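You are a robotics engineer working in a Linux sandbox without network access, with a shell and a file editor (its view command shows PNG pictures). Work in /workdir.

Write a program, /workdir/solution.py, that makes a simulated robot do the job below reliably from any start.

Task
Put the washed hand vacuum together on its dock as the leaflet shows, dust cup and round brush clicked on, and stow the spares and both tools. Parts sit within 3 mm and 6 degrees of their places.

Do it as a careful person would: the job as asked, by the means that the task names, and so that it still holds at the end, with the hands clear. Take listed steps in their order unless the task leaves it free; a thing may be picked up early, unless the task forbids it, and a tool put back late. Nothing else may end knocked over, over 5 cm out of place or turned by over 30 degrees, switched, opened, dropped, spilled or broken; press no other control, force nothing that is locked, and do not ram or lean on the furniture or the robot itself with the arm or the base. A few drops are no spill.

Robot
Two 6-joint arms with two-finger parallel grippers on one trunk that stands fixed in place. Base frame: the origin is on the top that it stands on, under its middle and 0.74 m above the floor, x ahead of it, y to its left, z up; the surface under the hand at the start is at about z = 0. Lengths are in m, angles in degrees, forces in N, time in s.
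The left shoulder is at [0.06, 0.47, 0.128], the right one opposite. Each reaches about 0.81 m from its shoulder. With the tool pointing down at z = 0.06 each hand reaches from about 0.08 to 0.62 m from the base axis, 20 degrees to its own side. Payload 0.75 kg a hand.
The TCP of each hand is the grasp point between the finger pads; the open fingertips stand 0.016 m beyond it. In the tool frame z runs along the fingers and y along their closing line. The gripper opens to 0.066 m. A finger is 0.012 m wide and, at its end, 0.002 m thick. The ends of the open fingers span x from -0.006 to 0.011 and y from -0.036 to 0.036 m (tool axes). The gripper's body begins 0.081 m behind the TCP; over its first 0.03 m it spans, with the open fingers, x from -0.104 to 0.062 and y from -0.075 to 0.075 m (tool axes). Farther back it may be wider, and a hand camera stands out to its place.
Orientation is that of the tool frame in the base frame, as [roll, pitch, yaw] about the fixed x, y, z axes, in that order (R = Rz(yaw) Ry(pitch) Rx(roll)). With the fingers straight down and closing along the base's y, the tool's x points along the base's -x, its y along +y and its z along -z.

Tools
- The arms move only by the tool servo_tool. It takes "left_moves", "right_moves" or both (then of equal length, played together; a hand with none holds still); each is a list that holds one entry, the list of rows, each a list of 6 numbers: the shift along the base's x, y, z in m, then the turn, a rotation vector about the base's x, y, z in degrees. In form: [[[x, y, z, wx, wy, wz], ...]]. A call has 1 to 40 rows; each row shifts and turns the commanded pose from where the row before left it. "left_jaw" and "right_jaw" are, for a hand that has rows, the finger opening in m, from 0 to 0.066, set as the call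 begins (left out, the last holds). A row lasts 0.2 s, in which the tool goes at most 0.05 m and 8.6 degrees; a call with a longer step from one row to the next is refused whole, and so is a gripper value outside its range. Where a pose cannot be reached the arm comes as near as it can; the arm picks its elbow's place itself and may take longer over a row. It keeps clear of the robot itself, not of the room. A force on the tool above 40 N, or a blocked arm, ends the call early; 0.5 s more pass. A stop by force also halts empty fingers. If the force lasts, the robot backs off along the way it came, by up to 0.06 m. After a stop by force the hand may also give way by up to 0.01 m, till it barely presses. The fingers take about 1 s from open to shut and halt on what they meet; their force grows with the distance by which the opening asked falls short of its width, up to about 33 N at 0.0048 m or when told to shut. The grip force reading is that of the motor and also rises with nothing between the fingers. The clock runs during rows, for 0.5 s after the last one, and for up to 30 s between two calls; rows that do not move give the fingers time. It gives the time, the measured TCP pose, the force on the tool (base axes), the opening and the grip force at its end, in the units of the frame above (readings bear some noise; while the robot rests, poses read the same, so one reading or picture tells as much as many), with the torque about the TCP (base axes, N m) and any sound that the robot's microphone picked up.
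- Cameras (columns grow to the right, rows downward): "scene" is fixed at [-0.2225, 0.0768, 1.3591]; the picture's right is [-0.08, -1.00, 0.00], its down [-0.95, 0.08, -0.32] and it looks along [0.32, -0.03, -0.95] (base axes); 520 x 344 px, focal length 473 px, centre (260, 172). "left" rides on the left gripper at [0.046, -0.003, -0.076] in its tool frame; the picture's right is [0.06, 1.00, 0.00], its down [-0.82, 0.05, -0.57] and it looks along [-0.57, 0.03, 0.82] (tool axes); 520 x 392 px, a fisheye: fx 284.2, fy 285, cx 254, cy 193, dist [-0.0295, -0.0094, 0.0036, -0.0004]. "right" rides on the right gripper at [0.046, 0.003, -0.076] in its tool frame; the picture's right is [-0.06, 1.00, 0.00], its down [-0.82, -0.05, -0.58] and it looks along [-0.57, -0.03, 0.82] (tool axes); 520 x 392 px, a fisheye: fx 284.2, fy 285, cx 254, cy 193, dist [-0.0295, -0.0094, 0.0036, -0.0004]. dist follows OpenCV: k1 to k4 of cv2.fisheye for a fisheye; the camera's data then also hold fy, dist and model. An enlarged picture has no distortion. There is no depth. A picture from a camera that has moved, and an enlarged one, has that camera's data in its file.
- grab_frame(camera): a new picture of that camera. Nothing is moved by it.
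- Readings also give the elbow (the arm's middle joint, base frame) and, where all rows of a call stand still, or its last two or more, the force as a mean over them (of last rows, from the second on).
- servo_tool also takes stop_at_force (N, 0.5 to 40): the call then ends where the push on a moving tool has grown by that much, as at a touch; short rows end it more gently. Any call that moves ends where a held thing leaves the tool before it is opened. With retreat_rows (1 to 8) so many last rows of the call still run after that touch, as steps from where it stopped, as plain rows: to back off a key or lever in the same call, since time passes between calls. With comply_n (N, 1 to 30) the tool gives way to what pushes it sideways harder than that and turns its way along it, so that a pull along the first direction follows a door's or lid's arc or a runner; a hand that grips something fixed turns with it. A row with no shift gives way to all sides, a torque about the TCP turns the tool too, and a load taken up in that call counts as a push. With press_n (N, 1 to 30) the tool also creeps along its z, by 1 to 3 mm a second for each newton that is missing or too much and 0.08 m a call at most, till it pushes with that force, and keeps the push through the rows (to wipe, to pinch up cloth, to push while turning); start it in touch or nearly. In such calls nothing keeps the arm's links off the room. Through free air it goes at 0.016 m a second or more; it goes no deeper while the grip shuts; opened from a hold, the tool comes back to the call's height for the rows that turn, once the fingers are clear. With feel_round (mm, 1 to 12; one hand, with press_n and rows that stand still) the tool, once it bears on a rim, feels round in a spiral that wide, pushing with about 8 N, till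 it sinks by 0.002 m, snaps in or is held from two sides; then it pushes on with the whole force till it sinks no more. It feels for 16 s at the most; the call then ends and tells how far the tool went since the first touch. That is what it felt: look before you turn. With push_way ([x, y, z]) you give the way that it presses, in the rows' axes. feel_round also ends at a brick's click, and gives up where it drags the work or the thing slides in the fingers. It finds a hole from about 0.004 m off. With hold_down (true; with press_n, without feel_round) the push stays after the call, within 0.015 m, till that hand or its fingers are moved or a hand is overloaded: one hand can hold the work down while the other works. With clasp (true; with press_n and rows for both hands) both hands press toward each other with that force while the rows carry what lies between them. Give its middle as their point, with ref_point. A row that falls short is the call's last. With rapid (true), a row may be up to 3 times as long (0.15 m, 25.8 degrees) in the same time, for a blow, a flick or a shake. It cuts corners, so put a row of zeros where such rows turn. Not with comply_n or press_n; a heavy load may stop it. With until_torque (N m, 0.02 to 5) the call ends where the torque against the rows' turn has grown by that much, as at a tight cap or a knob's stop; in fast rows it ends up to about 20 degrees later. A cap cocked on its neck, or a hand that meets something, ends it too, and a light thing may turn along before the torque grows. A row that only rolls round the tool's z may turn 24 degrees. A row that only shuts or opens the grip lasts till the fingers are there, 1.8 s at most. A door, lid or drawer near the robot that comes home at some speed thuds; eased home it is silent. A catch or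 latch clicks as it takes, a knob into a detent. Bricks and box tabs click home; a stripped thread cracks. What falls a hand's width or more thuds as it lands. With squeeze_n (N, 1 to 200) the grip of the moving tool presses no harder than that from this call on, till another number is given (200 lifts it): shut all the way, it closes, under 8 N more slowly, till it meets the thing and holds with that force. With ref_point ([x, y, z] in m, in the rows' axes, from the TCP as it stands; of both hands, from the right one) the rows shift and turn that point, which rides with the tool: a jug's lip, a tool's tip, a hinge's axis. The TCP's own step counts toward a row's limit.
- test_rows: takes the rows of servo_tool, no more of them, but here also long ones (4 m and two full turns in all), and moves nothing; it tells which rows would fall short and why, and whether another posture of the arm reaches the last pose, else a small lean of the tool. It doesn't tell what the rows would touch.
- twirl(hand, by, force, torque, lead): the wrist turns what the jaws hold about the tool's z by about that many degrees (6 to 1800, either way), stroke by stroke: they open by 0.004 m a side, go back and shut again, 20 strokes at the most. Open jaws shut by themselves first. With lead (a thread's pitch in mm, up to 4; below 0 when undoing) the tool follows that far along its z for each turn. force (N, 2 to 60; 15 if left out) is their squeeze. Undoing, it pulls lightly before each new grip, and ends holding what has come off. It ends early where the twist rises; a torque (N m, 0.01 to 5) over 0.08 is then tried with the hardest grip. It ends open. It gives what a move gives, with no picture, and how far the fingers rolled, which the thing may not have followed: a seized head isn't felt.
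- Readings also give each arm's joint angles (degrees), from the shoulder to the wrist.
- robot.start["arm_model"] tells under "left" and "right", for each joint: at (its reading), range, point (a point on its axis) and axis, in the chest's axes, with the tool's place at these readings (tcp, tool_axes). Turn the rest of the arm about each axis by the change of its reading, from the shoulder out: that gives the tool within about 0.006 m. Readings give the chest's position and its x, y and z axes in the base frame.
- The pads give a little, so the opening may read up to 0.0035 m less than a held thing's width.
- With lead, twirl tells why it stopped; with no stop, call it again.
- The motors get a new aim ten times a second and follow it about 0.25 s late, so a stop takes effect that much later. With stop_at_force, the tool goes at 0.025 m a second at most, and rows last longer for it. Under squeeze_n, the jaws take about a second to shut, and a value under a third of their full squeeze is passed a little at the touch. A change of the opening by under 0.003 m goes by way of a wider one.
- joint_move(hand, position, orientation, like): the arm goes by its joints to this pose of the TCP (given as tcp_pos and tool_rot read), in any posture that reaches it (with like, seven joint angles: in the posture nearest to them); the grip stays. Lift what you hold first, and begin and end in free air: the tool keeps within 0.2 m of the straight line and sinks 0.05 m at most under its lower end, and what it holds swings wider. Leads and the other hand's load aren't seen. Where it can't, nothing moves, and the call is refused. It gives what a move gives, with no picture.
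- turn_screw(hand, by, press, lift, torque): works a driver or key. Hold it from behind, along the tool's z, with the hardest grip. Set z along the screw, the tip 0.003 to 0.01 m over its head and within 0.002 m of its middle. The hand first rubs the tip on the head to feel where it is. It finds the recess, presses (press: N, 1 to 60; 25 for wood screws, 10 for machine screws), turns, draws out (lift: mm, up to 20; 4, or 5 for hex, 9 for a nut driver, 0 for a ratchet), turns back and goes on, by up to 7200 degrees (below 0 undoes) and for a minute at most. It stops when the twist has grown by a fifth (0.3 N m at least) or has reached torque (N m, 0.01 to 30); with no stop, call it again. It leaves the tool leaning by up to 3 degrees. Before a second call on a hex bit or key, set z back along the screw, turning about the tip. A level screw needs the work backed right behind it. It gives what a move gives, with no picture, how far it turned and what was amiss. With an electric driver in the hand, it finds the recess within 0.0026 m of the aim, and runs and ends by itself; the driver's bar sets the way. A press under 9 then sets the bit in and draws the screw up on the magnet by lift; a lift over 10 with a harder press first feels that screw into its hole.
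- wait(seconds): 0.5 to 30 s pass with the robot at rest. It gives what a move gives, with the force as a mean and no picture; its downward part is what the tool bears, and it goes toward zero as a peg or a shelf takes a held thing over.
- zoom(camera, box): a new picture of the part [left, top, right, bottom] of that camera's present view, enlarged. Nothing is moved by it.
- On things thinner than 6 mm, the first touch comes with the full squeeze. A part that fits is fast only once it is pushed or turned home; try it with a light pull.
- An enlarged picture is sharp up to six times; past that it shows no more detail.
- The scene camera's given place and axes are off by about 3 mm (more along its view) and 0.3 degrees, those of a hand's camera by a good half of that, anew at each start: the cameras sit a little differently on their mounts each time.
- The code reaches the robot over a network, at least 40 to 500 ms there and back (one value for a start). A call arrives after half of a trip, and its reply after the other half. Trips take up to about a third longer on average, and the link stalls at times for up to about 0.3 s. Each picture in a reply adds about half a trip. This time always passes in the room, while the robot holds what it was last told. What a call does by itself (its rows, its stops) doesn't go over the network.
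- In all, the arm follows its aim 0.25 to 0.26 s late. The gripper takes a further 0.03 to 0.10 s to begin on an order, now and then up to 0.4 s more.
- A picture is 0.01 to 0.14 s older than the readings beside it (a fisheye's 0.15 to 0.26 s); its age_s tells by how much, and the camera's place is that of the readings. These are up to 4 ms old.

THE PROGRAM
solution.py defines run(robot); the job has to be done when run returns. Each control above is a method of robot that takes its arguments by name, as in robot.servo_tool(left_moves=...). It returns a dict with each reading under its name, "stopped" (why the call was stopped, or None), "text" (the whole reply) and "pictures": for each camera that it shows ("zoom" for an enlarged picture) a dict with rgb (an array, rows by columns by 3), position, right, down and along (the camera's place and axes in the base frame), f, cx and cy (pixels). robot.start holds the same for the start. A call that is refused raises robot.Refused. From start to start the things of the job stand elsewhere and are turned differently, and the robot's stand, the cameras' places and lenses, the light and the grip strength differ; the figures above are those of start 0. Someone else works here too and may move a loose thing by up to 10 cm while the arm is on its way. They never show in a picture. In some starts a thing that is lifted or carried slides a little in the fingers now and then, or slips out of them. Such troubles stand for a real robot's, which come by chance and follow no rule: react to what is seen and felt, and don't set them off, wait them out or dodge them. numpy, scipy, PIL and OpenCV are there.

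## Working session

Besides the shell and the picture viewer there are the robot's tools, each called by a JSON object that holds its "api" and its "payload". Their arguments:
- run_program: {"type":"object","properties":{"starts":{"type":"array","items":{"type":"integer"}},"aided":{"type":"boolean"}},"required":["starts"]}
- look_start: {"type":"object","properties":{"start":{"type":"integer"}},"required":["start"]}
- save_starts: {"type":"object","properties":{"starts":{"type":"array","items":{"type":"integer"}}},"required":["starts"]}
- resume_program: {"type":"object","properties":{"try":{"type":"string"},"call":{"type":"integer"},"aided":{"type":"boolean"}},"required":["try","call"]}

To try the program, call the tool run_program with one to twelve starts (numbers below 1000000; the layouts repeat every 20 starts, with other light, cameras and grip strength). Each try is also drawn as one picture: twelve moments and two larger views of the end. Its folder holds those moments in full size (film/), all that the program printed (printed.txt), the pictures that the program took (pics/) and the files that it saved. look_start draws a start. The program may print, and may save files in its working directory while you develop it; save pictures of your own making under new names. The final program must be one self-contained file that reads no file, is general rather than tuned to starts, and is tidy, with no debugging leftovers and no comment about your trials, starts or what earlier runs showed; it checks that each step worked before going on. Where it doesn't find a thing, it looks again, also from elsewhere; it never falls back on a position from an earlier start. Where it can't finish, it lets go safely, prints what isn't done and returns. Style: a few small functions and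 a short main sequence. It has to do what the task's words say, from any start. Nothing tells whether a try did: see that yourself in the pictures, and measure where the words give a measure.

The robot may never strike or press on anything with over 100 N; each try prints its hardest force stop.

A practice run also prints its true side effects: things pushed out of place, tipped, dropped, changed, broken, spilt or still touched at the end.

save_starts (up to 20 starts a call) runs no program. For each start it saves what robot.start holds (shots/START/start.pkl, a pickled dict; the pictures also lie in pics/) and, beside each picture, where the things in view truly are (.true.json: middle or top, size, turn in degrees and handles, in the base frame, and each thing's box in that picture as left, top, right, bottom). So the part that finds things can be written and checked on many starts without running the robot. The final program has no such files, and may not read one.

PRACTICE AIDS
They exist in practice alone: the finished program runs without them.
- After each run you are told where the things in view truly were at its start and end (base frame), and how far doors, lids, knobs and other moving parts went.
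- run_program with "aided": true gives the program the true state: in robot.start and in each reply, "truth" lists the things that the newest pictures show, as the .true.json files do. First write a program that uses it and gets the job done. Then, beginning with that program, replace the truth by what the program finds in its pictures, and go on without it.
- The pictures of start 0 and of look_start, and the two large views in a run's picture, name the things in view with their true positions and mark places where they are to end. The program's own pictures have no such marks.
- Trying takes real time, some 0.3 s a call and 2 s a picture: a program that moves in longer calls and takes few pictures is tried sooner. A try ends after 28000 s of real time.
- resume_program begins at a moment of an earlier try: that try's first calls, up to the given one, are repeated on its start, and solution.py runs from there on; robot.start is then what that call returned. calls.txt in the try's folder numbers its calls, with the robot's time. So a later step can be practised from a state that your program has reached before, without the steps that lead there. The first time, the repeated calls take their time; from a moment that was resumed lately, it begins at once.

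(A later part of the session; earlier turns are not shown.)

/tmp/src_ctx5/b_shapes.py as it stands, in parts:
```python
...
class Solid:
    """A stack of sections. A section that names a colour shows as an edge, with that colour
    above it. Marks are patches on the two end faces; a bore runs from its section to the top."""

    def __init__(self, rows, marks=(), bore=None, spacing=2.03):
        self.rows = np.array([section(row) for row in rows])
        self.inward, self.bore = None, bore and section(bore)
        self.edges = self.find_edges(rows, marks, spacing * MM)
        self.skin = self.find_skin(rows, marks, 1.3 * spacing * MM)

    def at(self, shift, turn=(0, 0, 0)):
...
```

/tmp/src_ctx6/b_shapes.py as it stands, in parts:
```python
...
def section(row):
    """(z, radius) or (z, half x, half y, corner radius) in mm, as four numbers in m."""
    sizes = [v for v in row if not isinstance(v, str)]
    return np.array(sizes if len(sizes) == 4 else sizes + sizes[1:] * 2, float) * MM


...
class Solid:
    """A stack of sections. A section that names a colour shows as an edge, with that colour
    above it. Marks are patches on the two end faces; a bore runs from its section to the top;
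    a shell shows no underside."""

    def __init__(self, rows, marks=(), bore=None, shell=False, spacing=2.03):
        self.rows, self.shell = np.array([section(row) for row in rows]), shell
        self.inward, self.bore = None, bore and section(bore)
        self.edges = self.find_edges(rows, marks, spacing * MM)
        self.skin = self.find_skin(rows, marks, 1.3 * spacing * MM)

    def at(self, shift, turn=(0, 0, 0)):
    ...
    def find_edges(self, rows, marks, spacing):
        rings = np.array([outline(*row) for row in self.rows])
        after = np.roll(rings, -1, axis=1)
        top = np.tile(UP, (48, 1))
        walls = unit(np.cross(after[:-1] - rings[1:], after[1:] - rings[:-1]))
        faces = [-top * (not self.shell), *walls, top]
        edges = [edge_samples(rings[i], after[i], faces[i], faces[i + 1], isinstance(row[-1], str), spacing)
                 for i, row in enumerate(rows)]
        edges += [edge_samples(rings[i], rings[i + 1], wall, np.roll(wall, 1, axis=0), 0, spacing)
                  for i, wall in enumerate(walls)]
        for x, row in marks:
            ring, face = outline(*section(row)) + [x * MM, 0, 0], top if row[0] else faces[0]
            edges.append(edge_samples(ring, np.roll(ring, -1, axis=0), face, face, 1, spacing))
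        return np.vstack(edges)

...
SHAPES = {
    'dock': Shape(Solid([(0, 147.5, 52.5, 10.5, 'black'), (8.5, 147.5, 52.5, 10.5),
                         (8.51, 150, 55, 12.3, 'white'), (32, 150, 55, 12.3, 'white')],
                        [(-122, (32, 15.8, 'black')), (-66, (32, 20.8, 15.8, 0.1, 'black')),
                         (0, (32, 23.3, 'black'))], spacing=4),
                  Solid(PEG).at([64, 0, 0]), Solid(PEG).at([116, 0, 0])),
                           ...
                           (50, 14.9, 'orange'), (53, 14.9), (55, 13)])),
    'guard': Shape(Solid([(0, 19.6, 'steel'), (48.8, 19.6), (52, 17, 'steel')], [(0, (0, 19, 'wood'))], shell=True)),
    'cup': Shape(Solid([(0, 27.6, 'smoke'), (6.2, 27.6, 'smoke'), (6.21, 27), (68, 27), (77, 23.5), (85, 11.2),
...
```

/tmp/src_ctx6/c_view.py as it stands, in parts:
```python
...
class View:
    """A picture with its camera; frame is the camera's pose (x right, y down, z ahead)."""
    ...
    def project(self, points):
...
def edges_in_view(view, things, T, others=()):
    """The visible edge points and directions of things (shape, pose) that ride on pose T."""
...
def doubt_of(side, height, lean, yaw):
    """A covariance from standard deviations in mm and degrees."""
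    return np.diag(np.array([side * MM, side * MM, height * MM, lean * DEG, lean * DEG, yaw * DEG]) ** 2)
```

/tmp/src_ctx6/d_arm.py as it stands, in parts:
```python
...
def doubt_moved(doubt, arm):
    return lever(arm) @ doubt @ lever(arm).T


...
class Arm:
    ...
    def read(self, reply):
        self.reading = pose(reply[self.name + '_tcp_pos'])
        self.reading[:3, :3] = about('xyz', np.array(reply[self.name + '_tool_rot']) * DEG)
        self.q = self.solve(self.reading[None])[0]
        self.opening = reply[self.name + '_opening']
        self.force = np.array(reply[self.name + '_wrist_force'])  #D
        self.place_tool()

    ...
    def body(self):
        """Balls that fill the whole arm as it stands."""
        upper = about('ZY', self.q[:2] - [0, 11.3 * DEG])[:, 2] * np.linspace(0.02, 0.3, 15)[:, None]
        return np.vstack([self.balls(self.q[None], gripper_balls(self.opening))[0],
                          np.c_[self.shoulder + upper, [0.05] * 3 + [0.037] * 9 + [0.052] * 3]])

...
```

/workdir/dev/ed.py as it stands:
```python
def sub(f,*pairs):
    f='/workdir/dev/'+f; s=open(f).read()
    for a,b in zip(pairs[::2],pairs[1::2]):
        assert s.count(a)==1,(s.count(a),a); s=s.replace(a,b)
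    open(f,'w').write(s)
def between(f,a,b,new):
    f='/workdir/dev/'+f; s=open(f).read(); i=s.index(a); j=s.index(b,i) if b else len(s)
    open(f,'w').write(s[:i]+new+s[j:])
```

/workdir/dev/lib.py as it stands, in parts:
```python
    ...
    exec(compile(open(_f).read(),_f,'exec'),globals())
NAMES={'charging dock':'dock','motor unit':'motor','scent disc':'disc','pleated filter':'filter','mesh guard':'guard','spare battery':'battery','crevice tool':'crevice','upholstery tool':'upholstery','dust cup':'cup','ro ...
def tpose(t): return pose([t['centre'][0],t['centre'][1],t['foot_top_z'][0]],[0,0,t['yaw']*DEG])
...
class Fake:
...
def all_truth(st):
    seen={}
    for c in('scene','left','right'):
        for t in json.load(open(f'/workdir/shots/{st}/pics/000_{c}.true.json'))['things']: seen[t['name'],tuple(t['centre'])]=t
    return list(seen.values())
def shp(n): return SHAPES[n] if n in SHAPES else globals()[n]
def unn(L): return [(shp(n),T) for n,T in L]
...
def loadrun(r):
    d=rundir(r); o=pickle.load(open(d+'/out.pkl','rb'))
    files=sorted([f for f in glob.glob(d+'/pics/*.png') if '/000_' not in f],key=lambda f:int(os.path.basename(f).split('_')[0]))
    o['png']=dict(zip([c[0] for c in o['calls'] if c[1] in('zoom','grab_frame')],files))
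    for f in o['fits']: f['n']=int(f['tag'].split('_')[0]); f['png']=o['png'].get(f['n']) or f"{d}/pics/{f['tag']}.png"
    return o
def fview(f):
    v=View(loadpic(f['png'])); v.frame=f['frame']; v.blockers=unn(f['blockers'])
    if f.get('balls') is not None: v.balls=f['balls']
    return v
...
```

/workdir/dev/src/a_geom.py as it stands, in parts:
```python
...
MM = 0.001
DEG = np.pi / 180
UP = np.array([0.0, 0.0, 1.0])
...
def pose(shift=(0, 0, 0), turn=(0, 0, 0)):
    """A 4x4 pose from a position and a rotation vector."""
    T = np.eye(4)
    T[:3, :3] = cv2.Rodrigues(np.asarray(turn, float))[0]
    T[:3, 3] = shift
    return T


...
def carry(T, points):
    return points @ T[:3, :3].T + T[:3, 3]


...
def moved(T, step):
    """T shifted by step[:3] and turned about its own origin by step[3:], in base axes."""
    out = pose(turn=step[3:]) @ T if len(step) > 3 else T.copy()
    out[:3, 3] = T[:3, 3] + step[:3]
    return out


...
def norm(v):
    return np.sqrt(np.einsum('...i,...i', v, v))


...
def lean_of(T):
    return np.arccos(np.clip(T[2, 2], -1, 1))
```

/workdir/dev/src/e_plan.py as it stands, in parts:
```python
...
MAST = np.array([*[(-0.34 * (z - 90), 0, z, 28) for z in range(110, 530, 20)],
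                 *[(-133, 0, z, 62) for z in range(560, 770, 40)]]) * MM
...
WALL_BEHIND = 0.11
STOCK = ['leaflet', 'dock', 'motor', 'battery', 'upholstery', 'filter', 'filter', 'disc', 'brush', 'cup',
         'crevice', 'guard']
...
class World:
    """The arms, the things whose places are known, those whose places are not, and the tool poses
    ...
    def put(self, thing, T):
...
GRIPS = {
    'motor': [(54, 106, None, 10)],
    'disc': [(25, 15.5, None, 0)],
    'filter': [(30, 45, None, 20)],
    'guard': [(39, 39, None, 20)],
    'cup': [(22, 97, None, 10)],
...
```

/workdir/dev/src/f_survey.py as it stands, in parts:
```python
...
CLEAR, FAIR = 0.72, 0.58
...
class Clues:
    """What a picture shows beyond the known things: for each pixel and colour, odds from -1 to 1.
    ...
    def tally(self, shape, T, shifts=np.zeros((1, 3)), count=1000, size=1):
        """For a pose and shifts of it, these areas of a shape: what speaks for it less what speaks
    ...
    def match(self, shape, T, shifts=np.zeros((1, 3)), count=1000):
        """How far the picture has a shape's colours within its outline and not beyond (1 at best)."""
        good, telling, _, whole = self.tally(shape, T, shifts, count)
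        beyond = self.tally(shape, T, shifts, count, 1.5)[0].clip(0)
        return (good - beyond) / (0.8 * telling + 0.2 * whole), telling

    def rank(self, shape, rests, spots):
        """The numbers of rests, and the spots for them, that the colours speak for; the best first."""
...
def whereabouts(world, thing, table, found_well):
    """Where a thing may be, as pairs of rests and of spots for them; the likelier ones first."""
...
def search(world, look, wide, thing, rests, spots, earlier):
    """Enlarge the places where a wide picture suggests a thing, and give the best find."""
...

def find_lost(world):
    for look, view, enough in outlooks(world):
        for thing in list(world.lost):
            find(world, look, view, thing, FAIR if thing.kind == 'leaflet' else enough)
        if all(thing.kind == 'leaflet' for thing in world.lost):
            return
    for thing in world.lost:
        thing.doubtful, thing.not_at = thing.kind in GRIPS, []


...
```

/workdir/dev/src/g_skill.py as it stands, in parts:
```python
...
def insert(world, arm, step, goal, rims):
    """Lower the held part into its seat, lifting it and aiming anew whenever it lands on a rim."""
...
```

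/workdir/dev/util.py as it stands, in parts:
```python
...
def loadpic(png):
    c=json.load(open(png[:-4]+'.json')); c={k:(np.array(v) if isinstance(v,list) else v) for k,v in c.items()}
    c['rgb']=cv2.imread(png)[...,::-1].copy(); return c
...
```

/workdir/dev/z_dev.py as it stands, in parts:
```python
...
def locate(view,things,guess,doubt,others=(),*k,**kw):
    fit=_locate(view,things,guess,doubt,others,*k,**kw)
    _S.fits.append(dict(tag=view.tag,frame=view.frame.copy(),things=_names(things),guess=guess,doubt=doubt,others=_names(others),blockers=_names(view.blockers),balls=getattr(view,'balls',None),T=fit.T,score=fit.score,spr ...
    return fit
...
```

View /tmp/m.png

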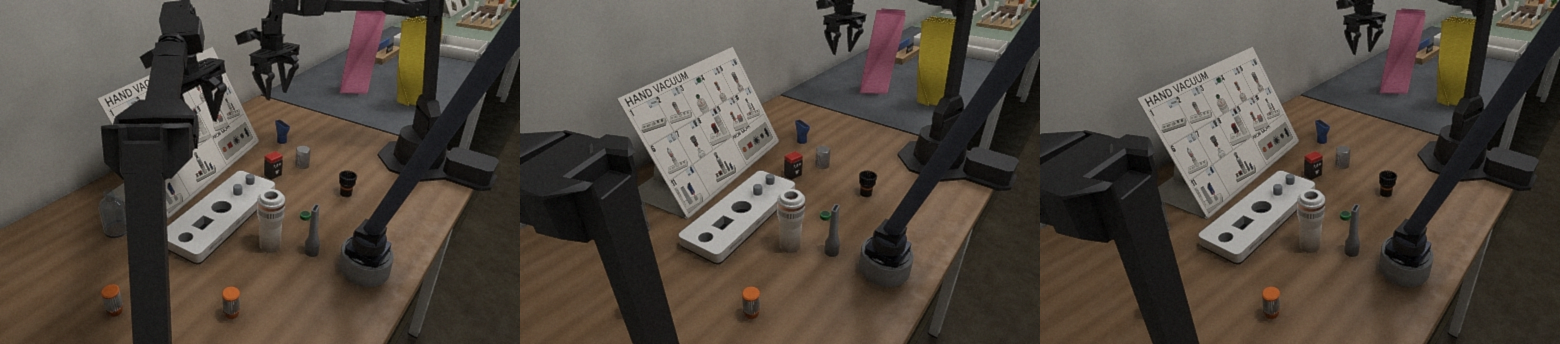

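```bash
cd /workdir/dev; export OPENBLAS_NUM_THREADS=1; grep -h "FIND leaflet" ../runs/0{18,19,21,25}_*/log.txt | awk '{print $6}' | sort | tr '\n' ' '; echo; grep -h "FIND dock" ../runs/0{18,19,21,25}_*/log.txt | awk '{print $6}' | sort | uniq | tr '\n' ' '; echo
cat > t_wide.py <<'E'
"""First wide scene picture of runs, with the arms as they stood: rank of the true place."""
from lib import *
import lib
np.set_printoptions(precision=2,suppress=True,linewidth=200)
def first_wide(r):
    o=loadrun(r); c=next(c for c in o['calls'] if c[1]=='grab_frame' and c[2]['camera']=='scene')
    w=World(Fake(0)); sv=[x for x in o['calls'][:c[0]] if x[1]=='servo_tool'][-1][3]
    for a in w.arms: a.read(sv)
    v=View(loadpic(o['png'][c[0]])); v.balls=np.vstack([MAST,*[a.body() for a in w.arms]]); v.tag=r
    return w,v,c[3]['truth']
ALL=[d.split('/')[-1][:3]+':'+d.split('start')[1] for d in sorted(glob.glob('/workdir/runs/0*')) if d.split('/')[-1][:3] in('018','019','021','025')]
E
cat > /tmp/t.py <<'E'
from t_wide import *
for r in ALL:
    w,v,tr=first_wide(r); c=Clues(w,v); out=[]
    for k,name in(('leaflet','leaflet'),('dock','charging dock')):
        t=[x for x in tr if x['name']==name]
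        if not t: out.append('none'); continue
        th=next(x for x in w.lost if x.kind==k); rests,spots=next(whereabouts(w,th,c.table,None))
        nums,pl=c.rank(th.shape,rests,spots); n=0; rad=min(0.6*th.shape.reach,0.06)+0.015; ds=[]
        while len(pl) and n<8:
            ds.append(norm(pl[0,:2]-t[0]['centre'][:2])); pl=pl[norm(pl-pl[0])>rad]; n+=1
        out.append('%s %d (%d) m%.2f'%(k[:3],np.argmin(ds),min(ds)/MM,c.match(th.shape,tpose(t[0]))[0][0]))
    if not all(' 0 ' in x for x in out) or v.frame[2,3]<0.9: print(r,v.frame[:3,3],c.table.max(0)[:2],*out)
E
timeout 550 python3 - < /tmp/t.py
```

```text
[0.52] [0.64] [0.76] [0.83] [0.89] [0.89] [1.02] [1.03] [1.05] [1.06] [1.06] [1.07] [1.09] [1.11] [1.11] [1.13] [1.14] [1.15] [1.15] [1.16] [1.16] [1.16] [1.16] [1.18] [1.19] [1.19] [1.19] [1.19] [1.21] [1.21] [1.21] [1.22] [1.22] [1.22] [1.22] [1.23] [1.23] [1.24] [1.24] [1.25] [1.26] [1.29] [1.2] 
[0.0] [0.24] [0.62] [0.66] [0.67] [1.02] [1.06] [1.09] [1.15] [1.16] [1.17] [1.19] [1.1] [1.21] [1.22] [1.23] [1.24] [1.25] [1.26] [1.27] [1.28] [1.29] [1.2] 
018:0 [-0.22  0.08  1.36] [0.69 0.6 ] none doc 0 (4) m0.92
018:10 [-0.19 -0.01  1.04] [0.69 0.6 ] none doc 0 (7) m0.96
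018:21 [-0.23  0.61  0.62] [0.67 0.48] none doc 0 (6) m0.92
018:3 [-0.1  -0.4   1.32] [0.69 0.54] none doc 0 (2) m0.88
018:5 [-0.12  0.01  1.29] [0.68 0.6 ] none doc 0 (7) m0.92
018:6 [-0.56 -0.74  0.63] [0.68 0.6 ] none doc 0 (1) m0.61
018:9 [-0.27 -0.57  0.88] [0.64 0.6 ] none doc 0 (5) m0.89
019:100 [-0.05  0.19  1.03] [0.69 0.6 ] none doc 0 (5) m0.90
019:101 [ 0.04 -0.1   1.03] [0.69 0.6 ] none doc 0 (2) m0.95
019:102 [-0.05 -0.24  1.34] [0.72 0.6 ] none doc 0 (5) m0.89
019:103 [ 0.06 -0.83  0.5 ] [0.68 0.54] none doc 0 (7) m0.85
019:104 [0.08 0.25 0.96] [0.67 0.5 ] none doc 0 (30) m0.92
019:105 [-0.04 -0.15  0.92] [0.68 0.6 ] none doc 0 (2) m0.96
019:106 [0.07 0.09 1.05] [0.68 0.6 ] none doc 0 (9) m0.77
019:107 [0.08 0.2  1.09] [0.72 0.6 ] none doc 0 (4) m0.97
019:108 [-0.17 -0.14  1.36] [0.72 0.6 ] none doc 0 (7) m0.86
019:109 [-0.09  0.28  1.11] [0.65 0.6 ] none doc 0 (34) m0.72
019:110 [-0.07 -0.04  1.08] [0.68 0.6 ] none doc 0 (10) m0.80
021:41 [-0.36  0.43  0.67] [0.68 0.47] none doc 0 (8) m0.87
021:42 [-0.05  0.23  1.39] [0.72 0.6 ] none doc 0 (7) m0.92
021:44 [-0.16  0.11  1.3 ] [0.68 0.6 ] none doc 0 (2) m0.91
021:47 [-0.1  -0.26  1.41] [0.72 0.6 ] none doc 0 (8) m0.93
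021:48 [-0.12  0.16  1.36] [0.72 0.59] none doc 0 (11) m0.84
021:52 [0.11 0.14 1.02] [0.71 0.6 ] none doc 0 (4) m0.92
021:53 [-0.02  0.16  1.02] [0.72 0.6 ] none doc 0 (7) m0.86
021:54 [-0.06 -0.26  1.06] [0.68 0.6 ] none doc 0 (10) m0.88
021:55 [0.08 0.07 1.09] [0.72 0.6 ] none doc 0 (5) m0.90
021:56 [0.08 0.11 1.04] [0.69 0.6 ] none doc 0 (7) m0.88
021:57 [-0.2   0.4   1.31] [0.72 0.55] none doc 0 (4) m0.94
021:58 [-0.02 -0.11  0.93] [0.68 0.6 ] none doc 0 (6) m0.86
025:112 [0.08 0.01 1.02] [0.72 0.6 ] none doc 0 (2) m0.93
025:113 [0.07 0.02 1.05] [0.72 0.6 ] none doc 0 (5) m0.85
025:114 [-0.16 -0.02  1.06] [0.69 0.6 ] none doc 0 (2) m0.94
025:115 [0.06 0.25 1.06] [0.72 0.57] none doc 0 (9) m0.79
025:116 [ 0.05 -0.14  0.99] [0.69 0.6 ] none doc 0 (6) m0.88
025:117 [-0.03  0.08  1.04] [0.71 0.6 ] none doc 0 (11) m0.86
025:118 [-0.01 -0.02  0.95] [0.69 0.6 ] none doc 0 (1) m0.94
025:119 [ 0.04 -0.28  1.02] [0.72 0.59] none doc 0 (5) m0.93
025:120 [0.07 0.19 1.06] [0.68 0.6 ] none doc 0 (6) m0.89
025:121 [-0.21  0.62  0.63] [0.68 0.5 ] none doc 0 (6) m0.93
```

```bash
cd /workdir/dev; export OPENBLAS_NUM_THREADS=1; grep -E "FIND leaflet.*\[0\.[0-8]" ../runs/0{18,19,21,25}_*/log.txt | cut -c1-150
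cat > /tmp/t.py <<'E'
from t_wide import *
ims=[]
for r in ALL:
    w,v,tr=first_wide(r); tr=all_truth(int(r.split(':')[1])%20)
    w.put(next(x for x in w.lost if x.kind=='dock'),tpose([x for x in tr if x['name']=='charging dock'][0])); c=Clues(w,v)
    t=[x for x in tr if x['name']=='leaflet']
    if not t: print(r,'none'); continue
    th=next(x for x in w.lost if x.kind=='leaflet'); rests,spots=next(whereabouts(w,th,c.table,None))
    nums,pl=c.rank(th.shape,rests,spots); n=0; rad=min(0.6*th.shape.reach,0.06)+0.015; ds=[]
    T0=moved(rests[nums[0]].T,pl[0])
    while len(pl) and n<8:
        ds.append(norm(pl[0,:2]-t[0]['centre'][:2])); pl=pl[norm(pl-pl[0])>rad]; n+=1
    if np.argmin(ds) or min(ds)>0.03 or v.frame[2,3]<0.9: print(r,v.frame[:3,3],np.argmin(ds),round(min(ds)/MM),'true',*c.match(th.shape,tpose(t[0])),c.tally(th.shape,tpose(t[0])).T,'top',*c.match(th.shape,T0),c.tally(th.shape,T0).T)
E
timeout 550 python3 - < /tmp/t.py | grep -v none
```

```text
../runs/018_start11/log.txt:5 t8 FIND leaflet 004_scene [0.89] [ 507.29 -141.41  132.41] 62.00 -90.83 leaflet xyz [520, -138, 133] yaw -91.0 tilt 0 fo
../runs/018_start21/log.txt:8 t8 FIND leaflet 004_scene [0.83] [519.54 -72.37 132.31] 61.92 -82.88 
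../runs/018_start6/log.txt:8 t7 FIND leaflet 004_scene [0.52] [424.16 -36.72 132.38] 62.00 -92.23 
../runs/018_start6/log.txt:32 t37 FIND leaflet 028_scene [0.76] [491.6  -13.62 132.32] 62.03 -94.24 
../runs/018_start9/log.txt:5 t5 FIND leaflet 004_scene [0.89] [511.03 122.46 132.34] 61.99 -92.01 
../runs/025_start121/log.txt:8 t8 FIND leaflet 004_scene [0.64] [374.31  90.07 131.42] 0.31 -85.93 
018:21 [-0.23  0.61  0.62] 0 12 true [0.57] [358.08] [[331.29 358.08 572.86 596.7 ]] top [0.55] [333.97] [[299.27 333.97 523.04 551.14]]
018:6 [-0.56 -0.74  0.63] 0 27 true [0.61] [283.29] [[261.96 283.29 555.94 627.59]] top [0.65] [266.09] [[220.69 266.09 507.79 572.6 ]]
018:9 [-0.27 -0.57  0.88] 0 23 true [0.87] [467.19] [[445.   467.19 672.63 672.63]] top [0.81] [458.8] [[436.54 458.8  677.67 677.67]]
019:103 [ 0.06 -0.83  0.5 ] 0 15 true [0.73] [307.58] [[279.28 307.58 367.49 522.02]] top [0.75] [289.08] [[274.31 289.08 344.05 489.28]]
019:110 [-0.07 -0.04  1.08] 0 32 true [0.85] [642.65] [[614.82 642.65 784.71 792.06]] top [0.8] [634.86] [[578.53 634.86 774.69 789.26]]
021:41 [-0.36  0.43  0.67] 0 28 true [0.64] [421.46] [[390.32 421.46 674.28 674.28]] top [0.5] [428.54] [[333.48 428.54 738.02 738.02]]
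025:121 [-0.21  0.62  0.63] 0 26 true [0.58] [332.86] [[319.01 332.86 525.1  594.34]] top [0.54] [327.62] [[302.31 327.62 509.81 535.38]]
```

```bash
cd /workdir/dev; export OPENBLAS_NUM_THREADS=1; python3 - <<'E'
import sys; sys.path.insert(0,'.')
from ed import *
sub('src/e_plan.py',"STOCK = ['leaflet', 'dock',","STOCK = ['dock', 'leaflet',")
sub('src/f_survey.py',"thing, FAIR if thing.kind == 'leaflet' else enough)","thing, enough)",
"if all(thing.kind == 'leaflet' for thing in world.lost):","if all(thing.kind == 'leaflet' and thing.doubtful for thing in world.lost):",
"thing.doubtful, thing.not_at = thing.kind in GRIPS, []","thing.doubtful, thing.not_at = thing.kind != 'dock', []",
"def find_lost(world):\n",'def find_lost(world):\n    """Search for all that is lost. The leaflet is only an obstacle, and worth one full search."""\n')
E
for a in "112 179 263" "117 431 555" "118 217 328"; do set -- $a; ./lg 25:$1 $2 $3 "FIND guard|fetch" | cut -c1-140; done; cat showbest.py | head -20
```

```text
210 FIND guard 208_scene [0.0, 0.0, 0.87] [234.54 176.9 19.1] 89.9 171.0 guard xyz [235, 176, 19] yaw 163.0 tilt 90 foot -5
217 FIND guard 216_left [0.0, 0.0, 0.91] [235.45 177.6 18.4] 91.2 -113.6 guard xyz [235, 176, 19] yaw 163.0 tilt 90 foot -5
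217 fetch guard 4.56 1.90 left 0.0 0.0 60.0 31.27
263 FIND guard 261_right [0.0, 0.0, 0.6, 0.0] [206.09 10.14 25.8] 0.1 0.9 guard xyz [207, 9, 26] yaw 13.0 tilt 180 foot 0
462 FIND guard 461_scene [0.0, 0.0, 0.95] [338.3 0.72 51.3] 89.0 33.8 guard xyz [339, 7, 51] yaw 135.0 tilt 90 foot 24
476 FIND guard 468_right [0.0, 0.0, 0.76, 0.77] [337.15 3.2 47.1] 89.5 -50.9 guard xyz [339, 7, 51] yaw 135.0 tilt 90 foot 24
476 fetch guard 11.11 6.38 right 0.0 0.0 60.0 29.88
526 FIND guard 521_right [0.0, 0.0, 0.63, 0.78] [141.04 -124.2 30.5] 12.3 165.1 guard xyz [191, -177, 26] yaw 18.0 tilt 180 foot 0
526 fetch guard 6.76 5.25 left 0.0 0.0 30.0 42.38
545 FIND guard 542_scene [0.0, 0.0, 0.77] [190.08 -183.8 26.] 0.0 -1.1 guard xyz [191, -177, 26] yaw 18.0 tilt 180 foot 0
555 FIND guard 550_right [0.0, 0.0, 0.61, 0.55] [189.76 -183.3 26.2] 0.0 2.3 guard xyz [191, -177, 26] yaw 18.0 tilt 180 foot 0
249 FIND guard 246_scene [0.0, 0.0, 0.68, 0.9] [381.18 25.03 48.1] 14.1 167.0 guard xyz [383, 25, 34] yaw 38.0 tilt 180 foot 8
263 FIND guard 255_left [0.0, 0.0, 0.37, 0.48] [374.62 26.3 43.2] 9.9 46.2 guard xyz [383, 25, 34] yaw 38.0 tilt 180 foot 8
271 FIND guard 266_left [0.0, 0.0, 0.35, 0.84] [382.29 24.9 33.3] 0.8 -26.5 guard xyz [383, 25, 34] yaw 38.0 tilt 180 foot 8
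271 fetch guard 1.56 0.91 left 0.0 0.0 20.0 19.20
322 FIND guard 319_right [0.0, 0.0, 0.51, 0.36] [189.19 -3.9 26.1] 0.0 0.3 guard xyz [190, -5, 26] yaw 21.0 tilt 180 foot 0
328 FIND guard 325_right [0.0, 0.0, 0.61, 0.43] [190.05 -3.6 25.6] 0.1 -0.9 guard xyz [190, -5, 26] yaw 21.0 tilt 180 foot 0
from lib import *
# showbest.py cols scale run:start:call ...   (best fit of the picture, and the known things)
ims=[]; O={}
for spec in sys.argv[3:]:
    r,n=spec.rsplit(':',1); o=O[r]=O.get(r) or loadrun(r)
    F=[f for f in o['fits'] if f['n']==int(n)]
    if not F:
        im=cv2.resize(cv2.imread(o['png'][int(n)]),None,fx=2,fy=2); cv2.putText(im,spec,(100,30),0,1,(0,0,255),2); ims.append(im); continue
    f=max(F,key=lambda f:f['score']); v=fview(f); im=None
    for s,T in unn(f['others']): im=draw(v,[(s,np.eye(4))],T,[],im=im,col=(255,0,255))
    im=draw(v,unn(f['things']),f['T'],unn(f['others']),im=im); cv2.putText(im,'%s %s %.2f'%(spec,f['things'][0][0],f['score']),(100,30),0,1,(0,0,255),2); ims.append(im)
mont(ims,int(sys.argv[1]),'/tmp/m.png',float(sys.argv[2]))
```

```bash
cd /workdir/dev; export OPENBLAS_NUM_THREADS=1; cat > crop.py <<'E'
from lib import *
# crop.py kind cols size run:start:call ... : raw crop round the best fit, and overlay
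ims=[]; O={}; size=int(sys.argv[3])
for spec in sys.argv[4:]:
    r,n=spec.rsplit(':',1); o=O[r]=O.get(r) or loadrun(r)
    F=[f for f in o['fits'] if f['n']==int(n) and f['things'][0][0]==sys.argv[1]]
    if not F: continue
    f=max(F,key=lambda f:f['score']); v=fview(f); s=shp(sys.argv[1])
    u=v.project(carry(f['T'],s.edges[:,:3])); c=(u.max(0)+u.min(0))/2; h=np.ptp(u,axis=0).max()*0.7; k=size/2/h
    im=cv2.warpAffine((255*(v.rgb[...,::-1]/255)**0.75).astype(np.uint8),np.array([[k,0,size/2-k*c[0]],[0,k,size/2-k*c[1]]]),(size,size),flags=cv2.INTER_CUBIC)
    P,D=edges_in_view(v,unn(f['things']),f['T'],unn(f['others']))
    for x,y in (v.project(P)-c)*k+size/2: cv2.circle(im,(int(round(x)),int(round(y))),1,(0,255,0),-1)
    cv2.putText(im,'%s %.2f'%(spec,f['score']),(4,16),0,0.5,(0,0,255),1); ims.append(im)
cols=int(sys.argv[2]); ims+=[ims[0]*0]*(-len(ims)%cols)
cv2.imwrite('/tmp/m.png',np.vstack([np.hstack(ims[i:i+cols]) for i in range(0,len(ims),cols)]))
E
python3 crop.py guard 4 340 25:112:210 25:112:214 25:112:217 25:112:262 25:117:462 25:117:466 25:117:551 25:118:326
```

```text
(no output)
```

View /tmp/m.png

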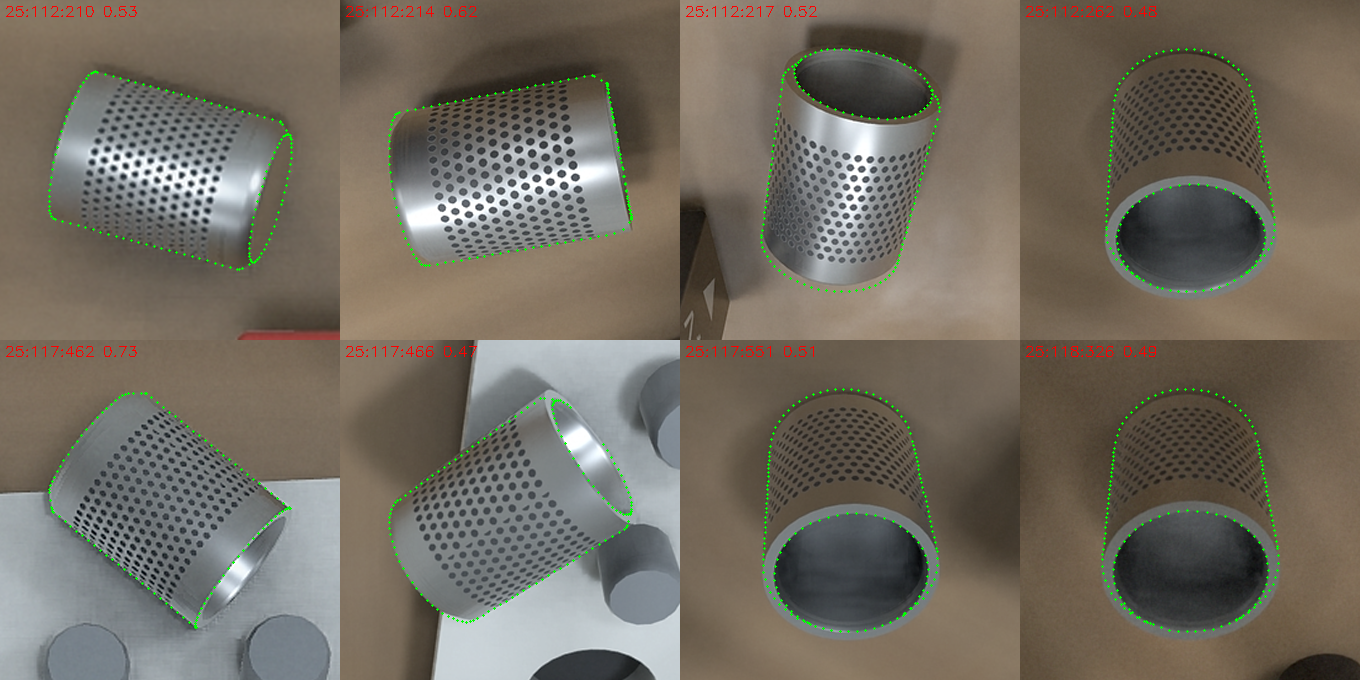

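```bash
cd /workdir/dev; export OPENBLAS_NUM_THREADS=1; python3 - <<'E'
import sys; sys.path.insert(0,'.')
from ed import *
sub('src/b_shapes.py',"[(0, (0, 19, 'wood'))], shell=True))","[(0, (0, 16.6, 'steel'))]))",
"a bore runs from its section to the top;\n    a shell shows no underside.","a bore runs from its section to the top.",
"bore=None, shell=False, spacing","bore=None, spacing","self.rows, self.shell = np.array([section(row) for row in rows]), shell","self.rows = np.array([section(row) for row in rows])",
"-top * (not self.shell)","-top")
E
cat > /tmp/t.py <<'E'
from lib import *
import re
s=SHAPES['guard']; F=pose(UP*s.height,[np.pi,0,0]); ims=[]; size=150
for d in sorted(glob.glob('/workdir/runs/025*')+glob.glob('/workdir/runs/019*')):
    r=d.split('/')[-1][:3]+':'+d.split('start')[1]; o=loadrun(r); by={}
    for f in o['fits']:
        if f['things'][0][0]=='guard' and len(f['k'])==2 and len(f['things'])==1:
            t=[x for x in f['truth'] if x['name']=='mesh guard']
            if t and (t[0]['tilt']>80 or f['blockers']) and norm(carry(f['T'],s.middle)-t[0]['centre'])<0.012 and min(abs(lean_of(f['T'])/DEG-x) for x in(t[0]['tilt'],180-t[0]['tilt']))<8:
                f['tilt']=t[0]['tilt']; by.setdefault(f['n'],[]).append(f)
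    last=-99
    for n,fs in by.items():
        f=max(fs,key=lambda f:f['score']); v=fview(f)
        if n-last<25 and not f['blockers']: continue
        last=n
        fits=[locate(v,[(s,np.eye(4))],T,doubt_moved(doubt_of(3,1.5,2,4),-T[:3,:3]@s.middle),unn(f['others']),2,(7,4,2,1.2,0.8)) for T in(f['T'],f['T']@F)]
        fits.sort(key=lambda x:-x.score); T=fits[0].T
        u=v.project(carry(T,s.edges[:,:3])); c=(u.max(0)+u.min(0))/2; h=np.ptp(u,axis=0).max()*0.65; k=size/2/h
        im=cv2.warpAffine(cv2.GaussianBlur((255*(v.rgb[...,::-1]/255)**0.75).astype(np.uint8),(0,0),0.4/k),np.array([[k,0,size/2-k*c[0]],[0,k,size/2-k*c[1]]]),(size,size))
        x,y=(v.project(T[:3,3])-c)*k+size/2; cv2.circle(im,(int(x),int(y)),3,(0,255,0),-1)
        cv2.putText(im,'%.2f %.2f %s'%(fits[0].score,fits[1].score,'h' if f['blockers'] else 's'),(2,12),0,0.45,(0,255,255),1); ims.append(im)
        if sum(1 for m in by if m<=n)>7: break
print(len(ims)); ims=ims[::len(ims)//61+1]; cols=10; ims+=[ims[0]*0]*(-len(ims)%cols)
cv2.imwrite('/tmp/m.png',np.vstack([np.hstack(ims[i:i+cols]) for i in range(0,len(ims),cols)]))
E
timeout 550 python3 - < /tmp/t.py
```

```text
93
```

View /tmp/m.png

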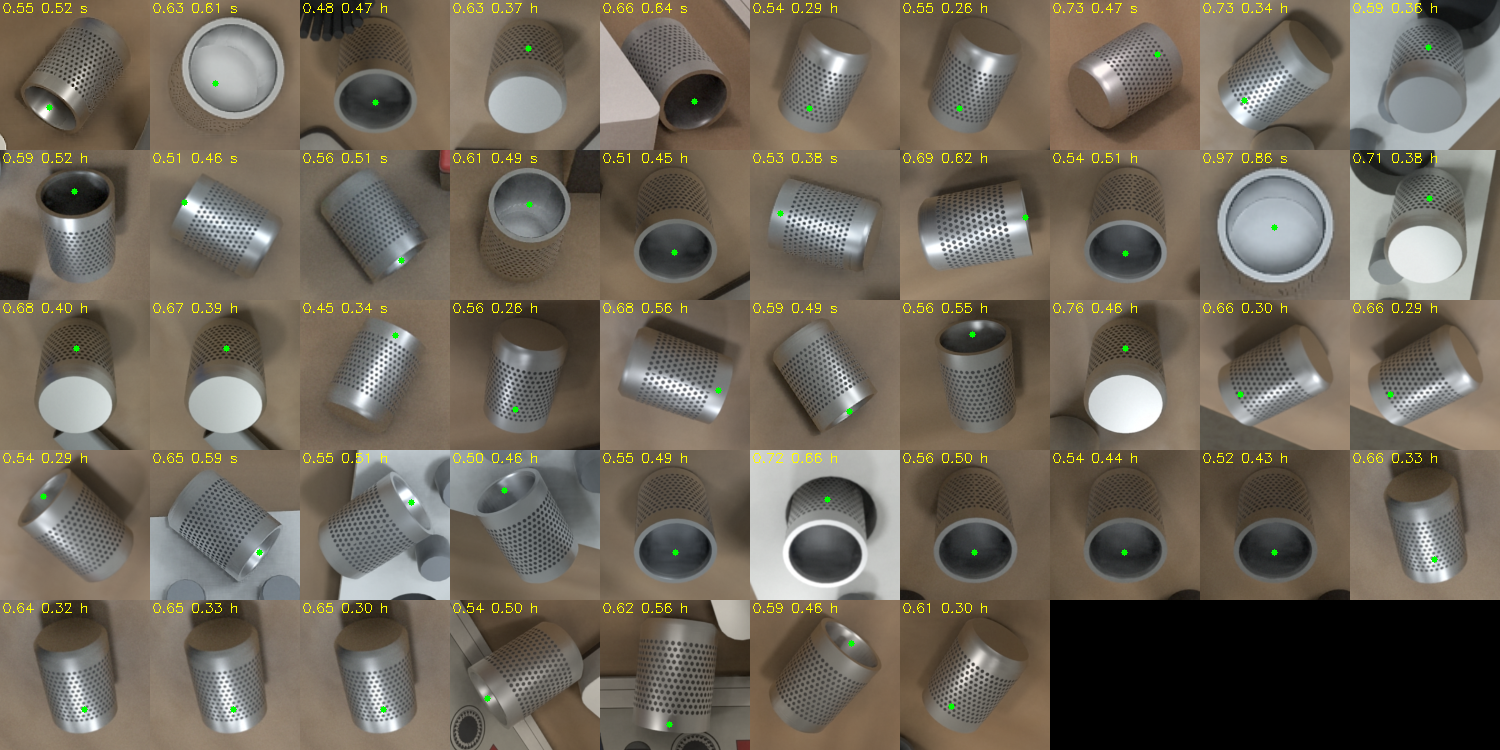

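```bash
cd /workdir/dev; ls; wc -l src/*; cat build.py; cat /tmp/t.py
```

```text
an_cmd.py
an_err.py
an_err2.py
an_err3.py
an_model.py
build.py
calib.py
crop.py
dbg_find.py
drops.py
ed.py
kin0.py
knocks.py
lg
lib.py
mont.py
mos.py
show.py
showbest.py
smoke.py
src
stats.py
t_find.py
t_plan.py
t_wide.py
tests
util.py
z_dev.py
   66 src/a_geom.py
  176 src/b_shapes.py
  183 src/c_view.py
  307 src/d_arm.py
  384 src/e_plan.py
  311 src/f_survey.py
  279 src/g_skill.py
  129 src/h_main.py
 1835 total
import sys,glob,re
src=''.join(open(f).read() for f in sorted(glob.glob('/workdir/dev/src/[a-y]_*.py')))
mode=sys.argv[1]
if mode=='final':
    src=''.join(l for l in src.splitlines(True) if not l.rstrip().endswith('#D'))
else:
    if mode!='dev': src+='\n'+open('/workdir/dev/tests/resume.inc').read()+'\n'+open('/workdir/dev/tests/%s.py'%mode).read()
    src+=open('/workdir/dev/z_dev.py').read()
compile(src,'solution.py','exec')
open('/workdir/solution.py','w').write(src); print(len(src.splitlines()),'lines')
from lib import *
import re
s=SHAPES['guard']; F=pose(UP*s.height,[np.pi,0,0]); ims=[]; size=150
for d in sorted(glob.glob('/workdir/runs/025*')+glob.glob('/workdir/runs/019*')):
    r=d.split('/')[-1][:3]+':'+d.split('start')[1]; o=loadrun(r); by={}
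    for f in o['fits']:
        if f['things'][0][0]=='guard' and len(f['k'])==2 and len(f['things'])==1:
            t=[x for x in f['truth'] if x['name']=='mesh guard']
            if t and (t[0]['tilt']>80 or f['blockers']) and norm(carry(f['T'],s.middle)-t[0]['centre'])<0.012 and min(abs(lean_of(f['T'])/DEG-x) for x in(t[0]['tilt'],180-t[0]['tilt']))<8:
                f['tilt']=t[0]['tilt']; by.setdefault(f['n'],[]).append(f)
    last=-99
    for n,fs in by.items():
        f=max(fs,key=lambda f:f['score']); v=fview(f)
        if n-last<25 and not f['blockers']: continue
        last=n
        fits=[locate(v,[(s,np.eye(4))],T,doubt_moved(doubt_of(3,1.5,2,4),-T[:3,:3]@s.middle),unn(f['others']),2,(7,4,2,1.2,0.8)) for T in(f['T'],f['T']@F)]
        fits.sort(key=lambda x:-x.score); T=fits[0].T
        u=v.project(carry(T,s.edges[:,:3])); c=(u.max(0)+u.min(0))/2; h=np.ptp(u,axis=0).max()*0.65; k=size/2/h
        im=cv2.warpAffine(cv2.GaussianBlur((255*(v.rgb[...,::-1]/255)**0.75).astype(np.uint8),(0,0),0.4/k),np.array([[k,0,size/2-k*c[0]],[0,k,size/2-k*c[1]]]),(size,size))
        x,y=(v.project(T[:3,3])-c)*k+size/2; cv2.circle(im,(int(x),int(y)),3,(0,255,0),-1)
        cv2.putText(im,'%.2f %.2f %s'%(fits[0].score,fits[1].score,'h' if f['blockers'] else 's'),(2,12),0,0.45,(0,255,255),1); ims.append(im)
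        if sum(1 for m in by if m<=n)>7: break
print(len(ims)); ims=ims[::len(ims)//61+1]; cols=10; ims+=[ims[0]*0]*(-len(ims)%cols)
cv2.imwrite('/tmp/m.png',np.vstack([np.hstack(ims[i:i+cols]) for i in range(0,len(ims),cols)]))
```

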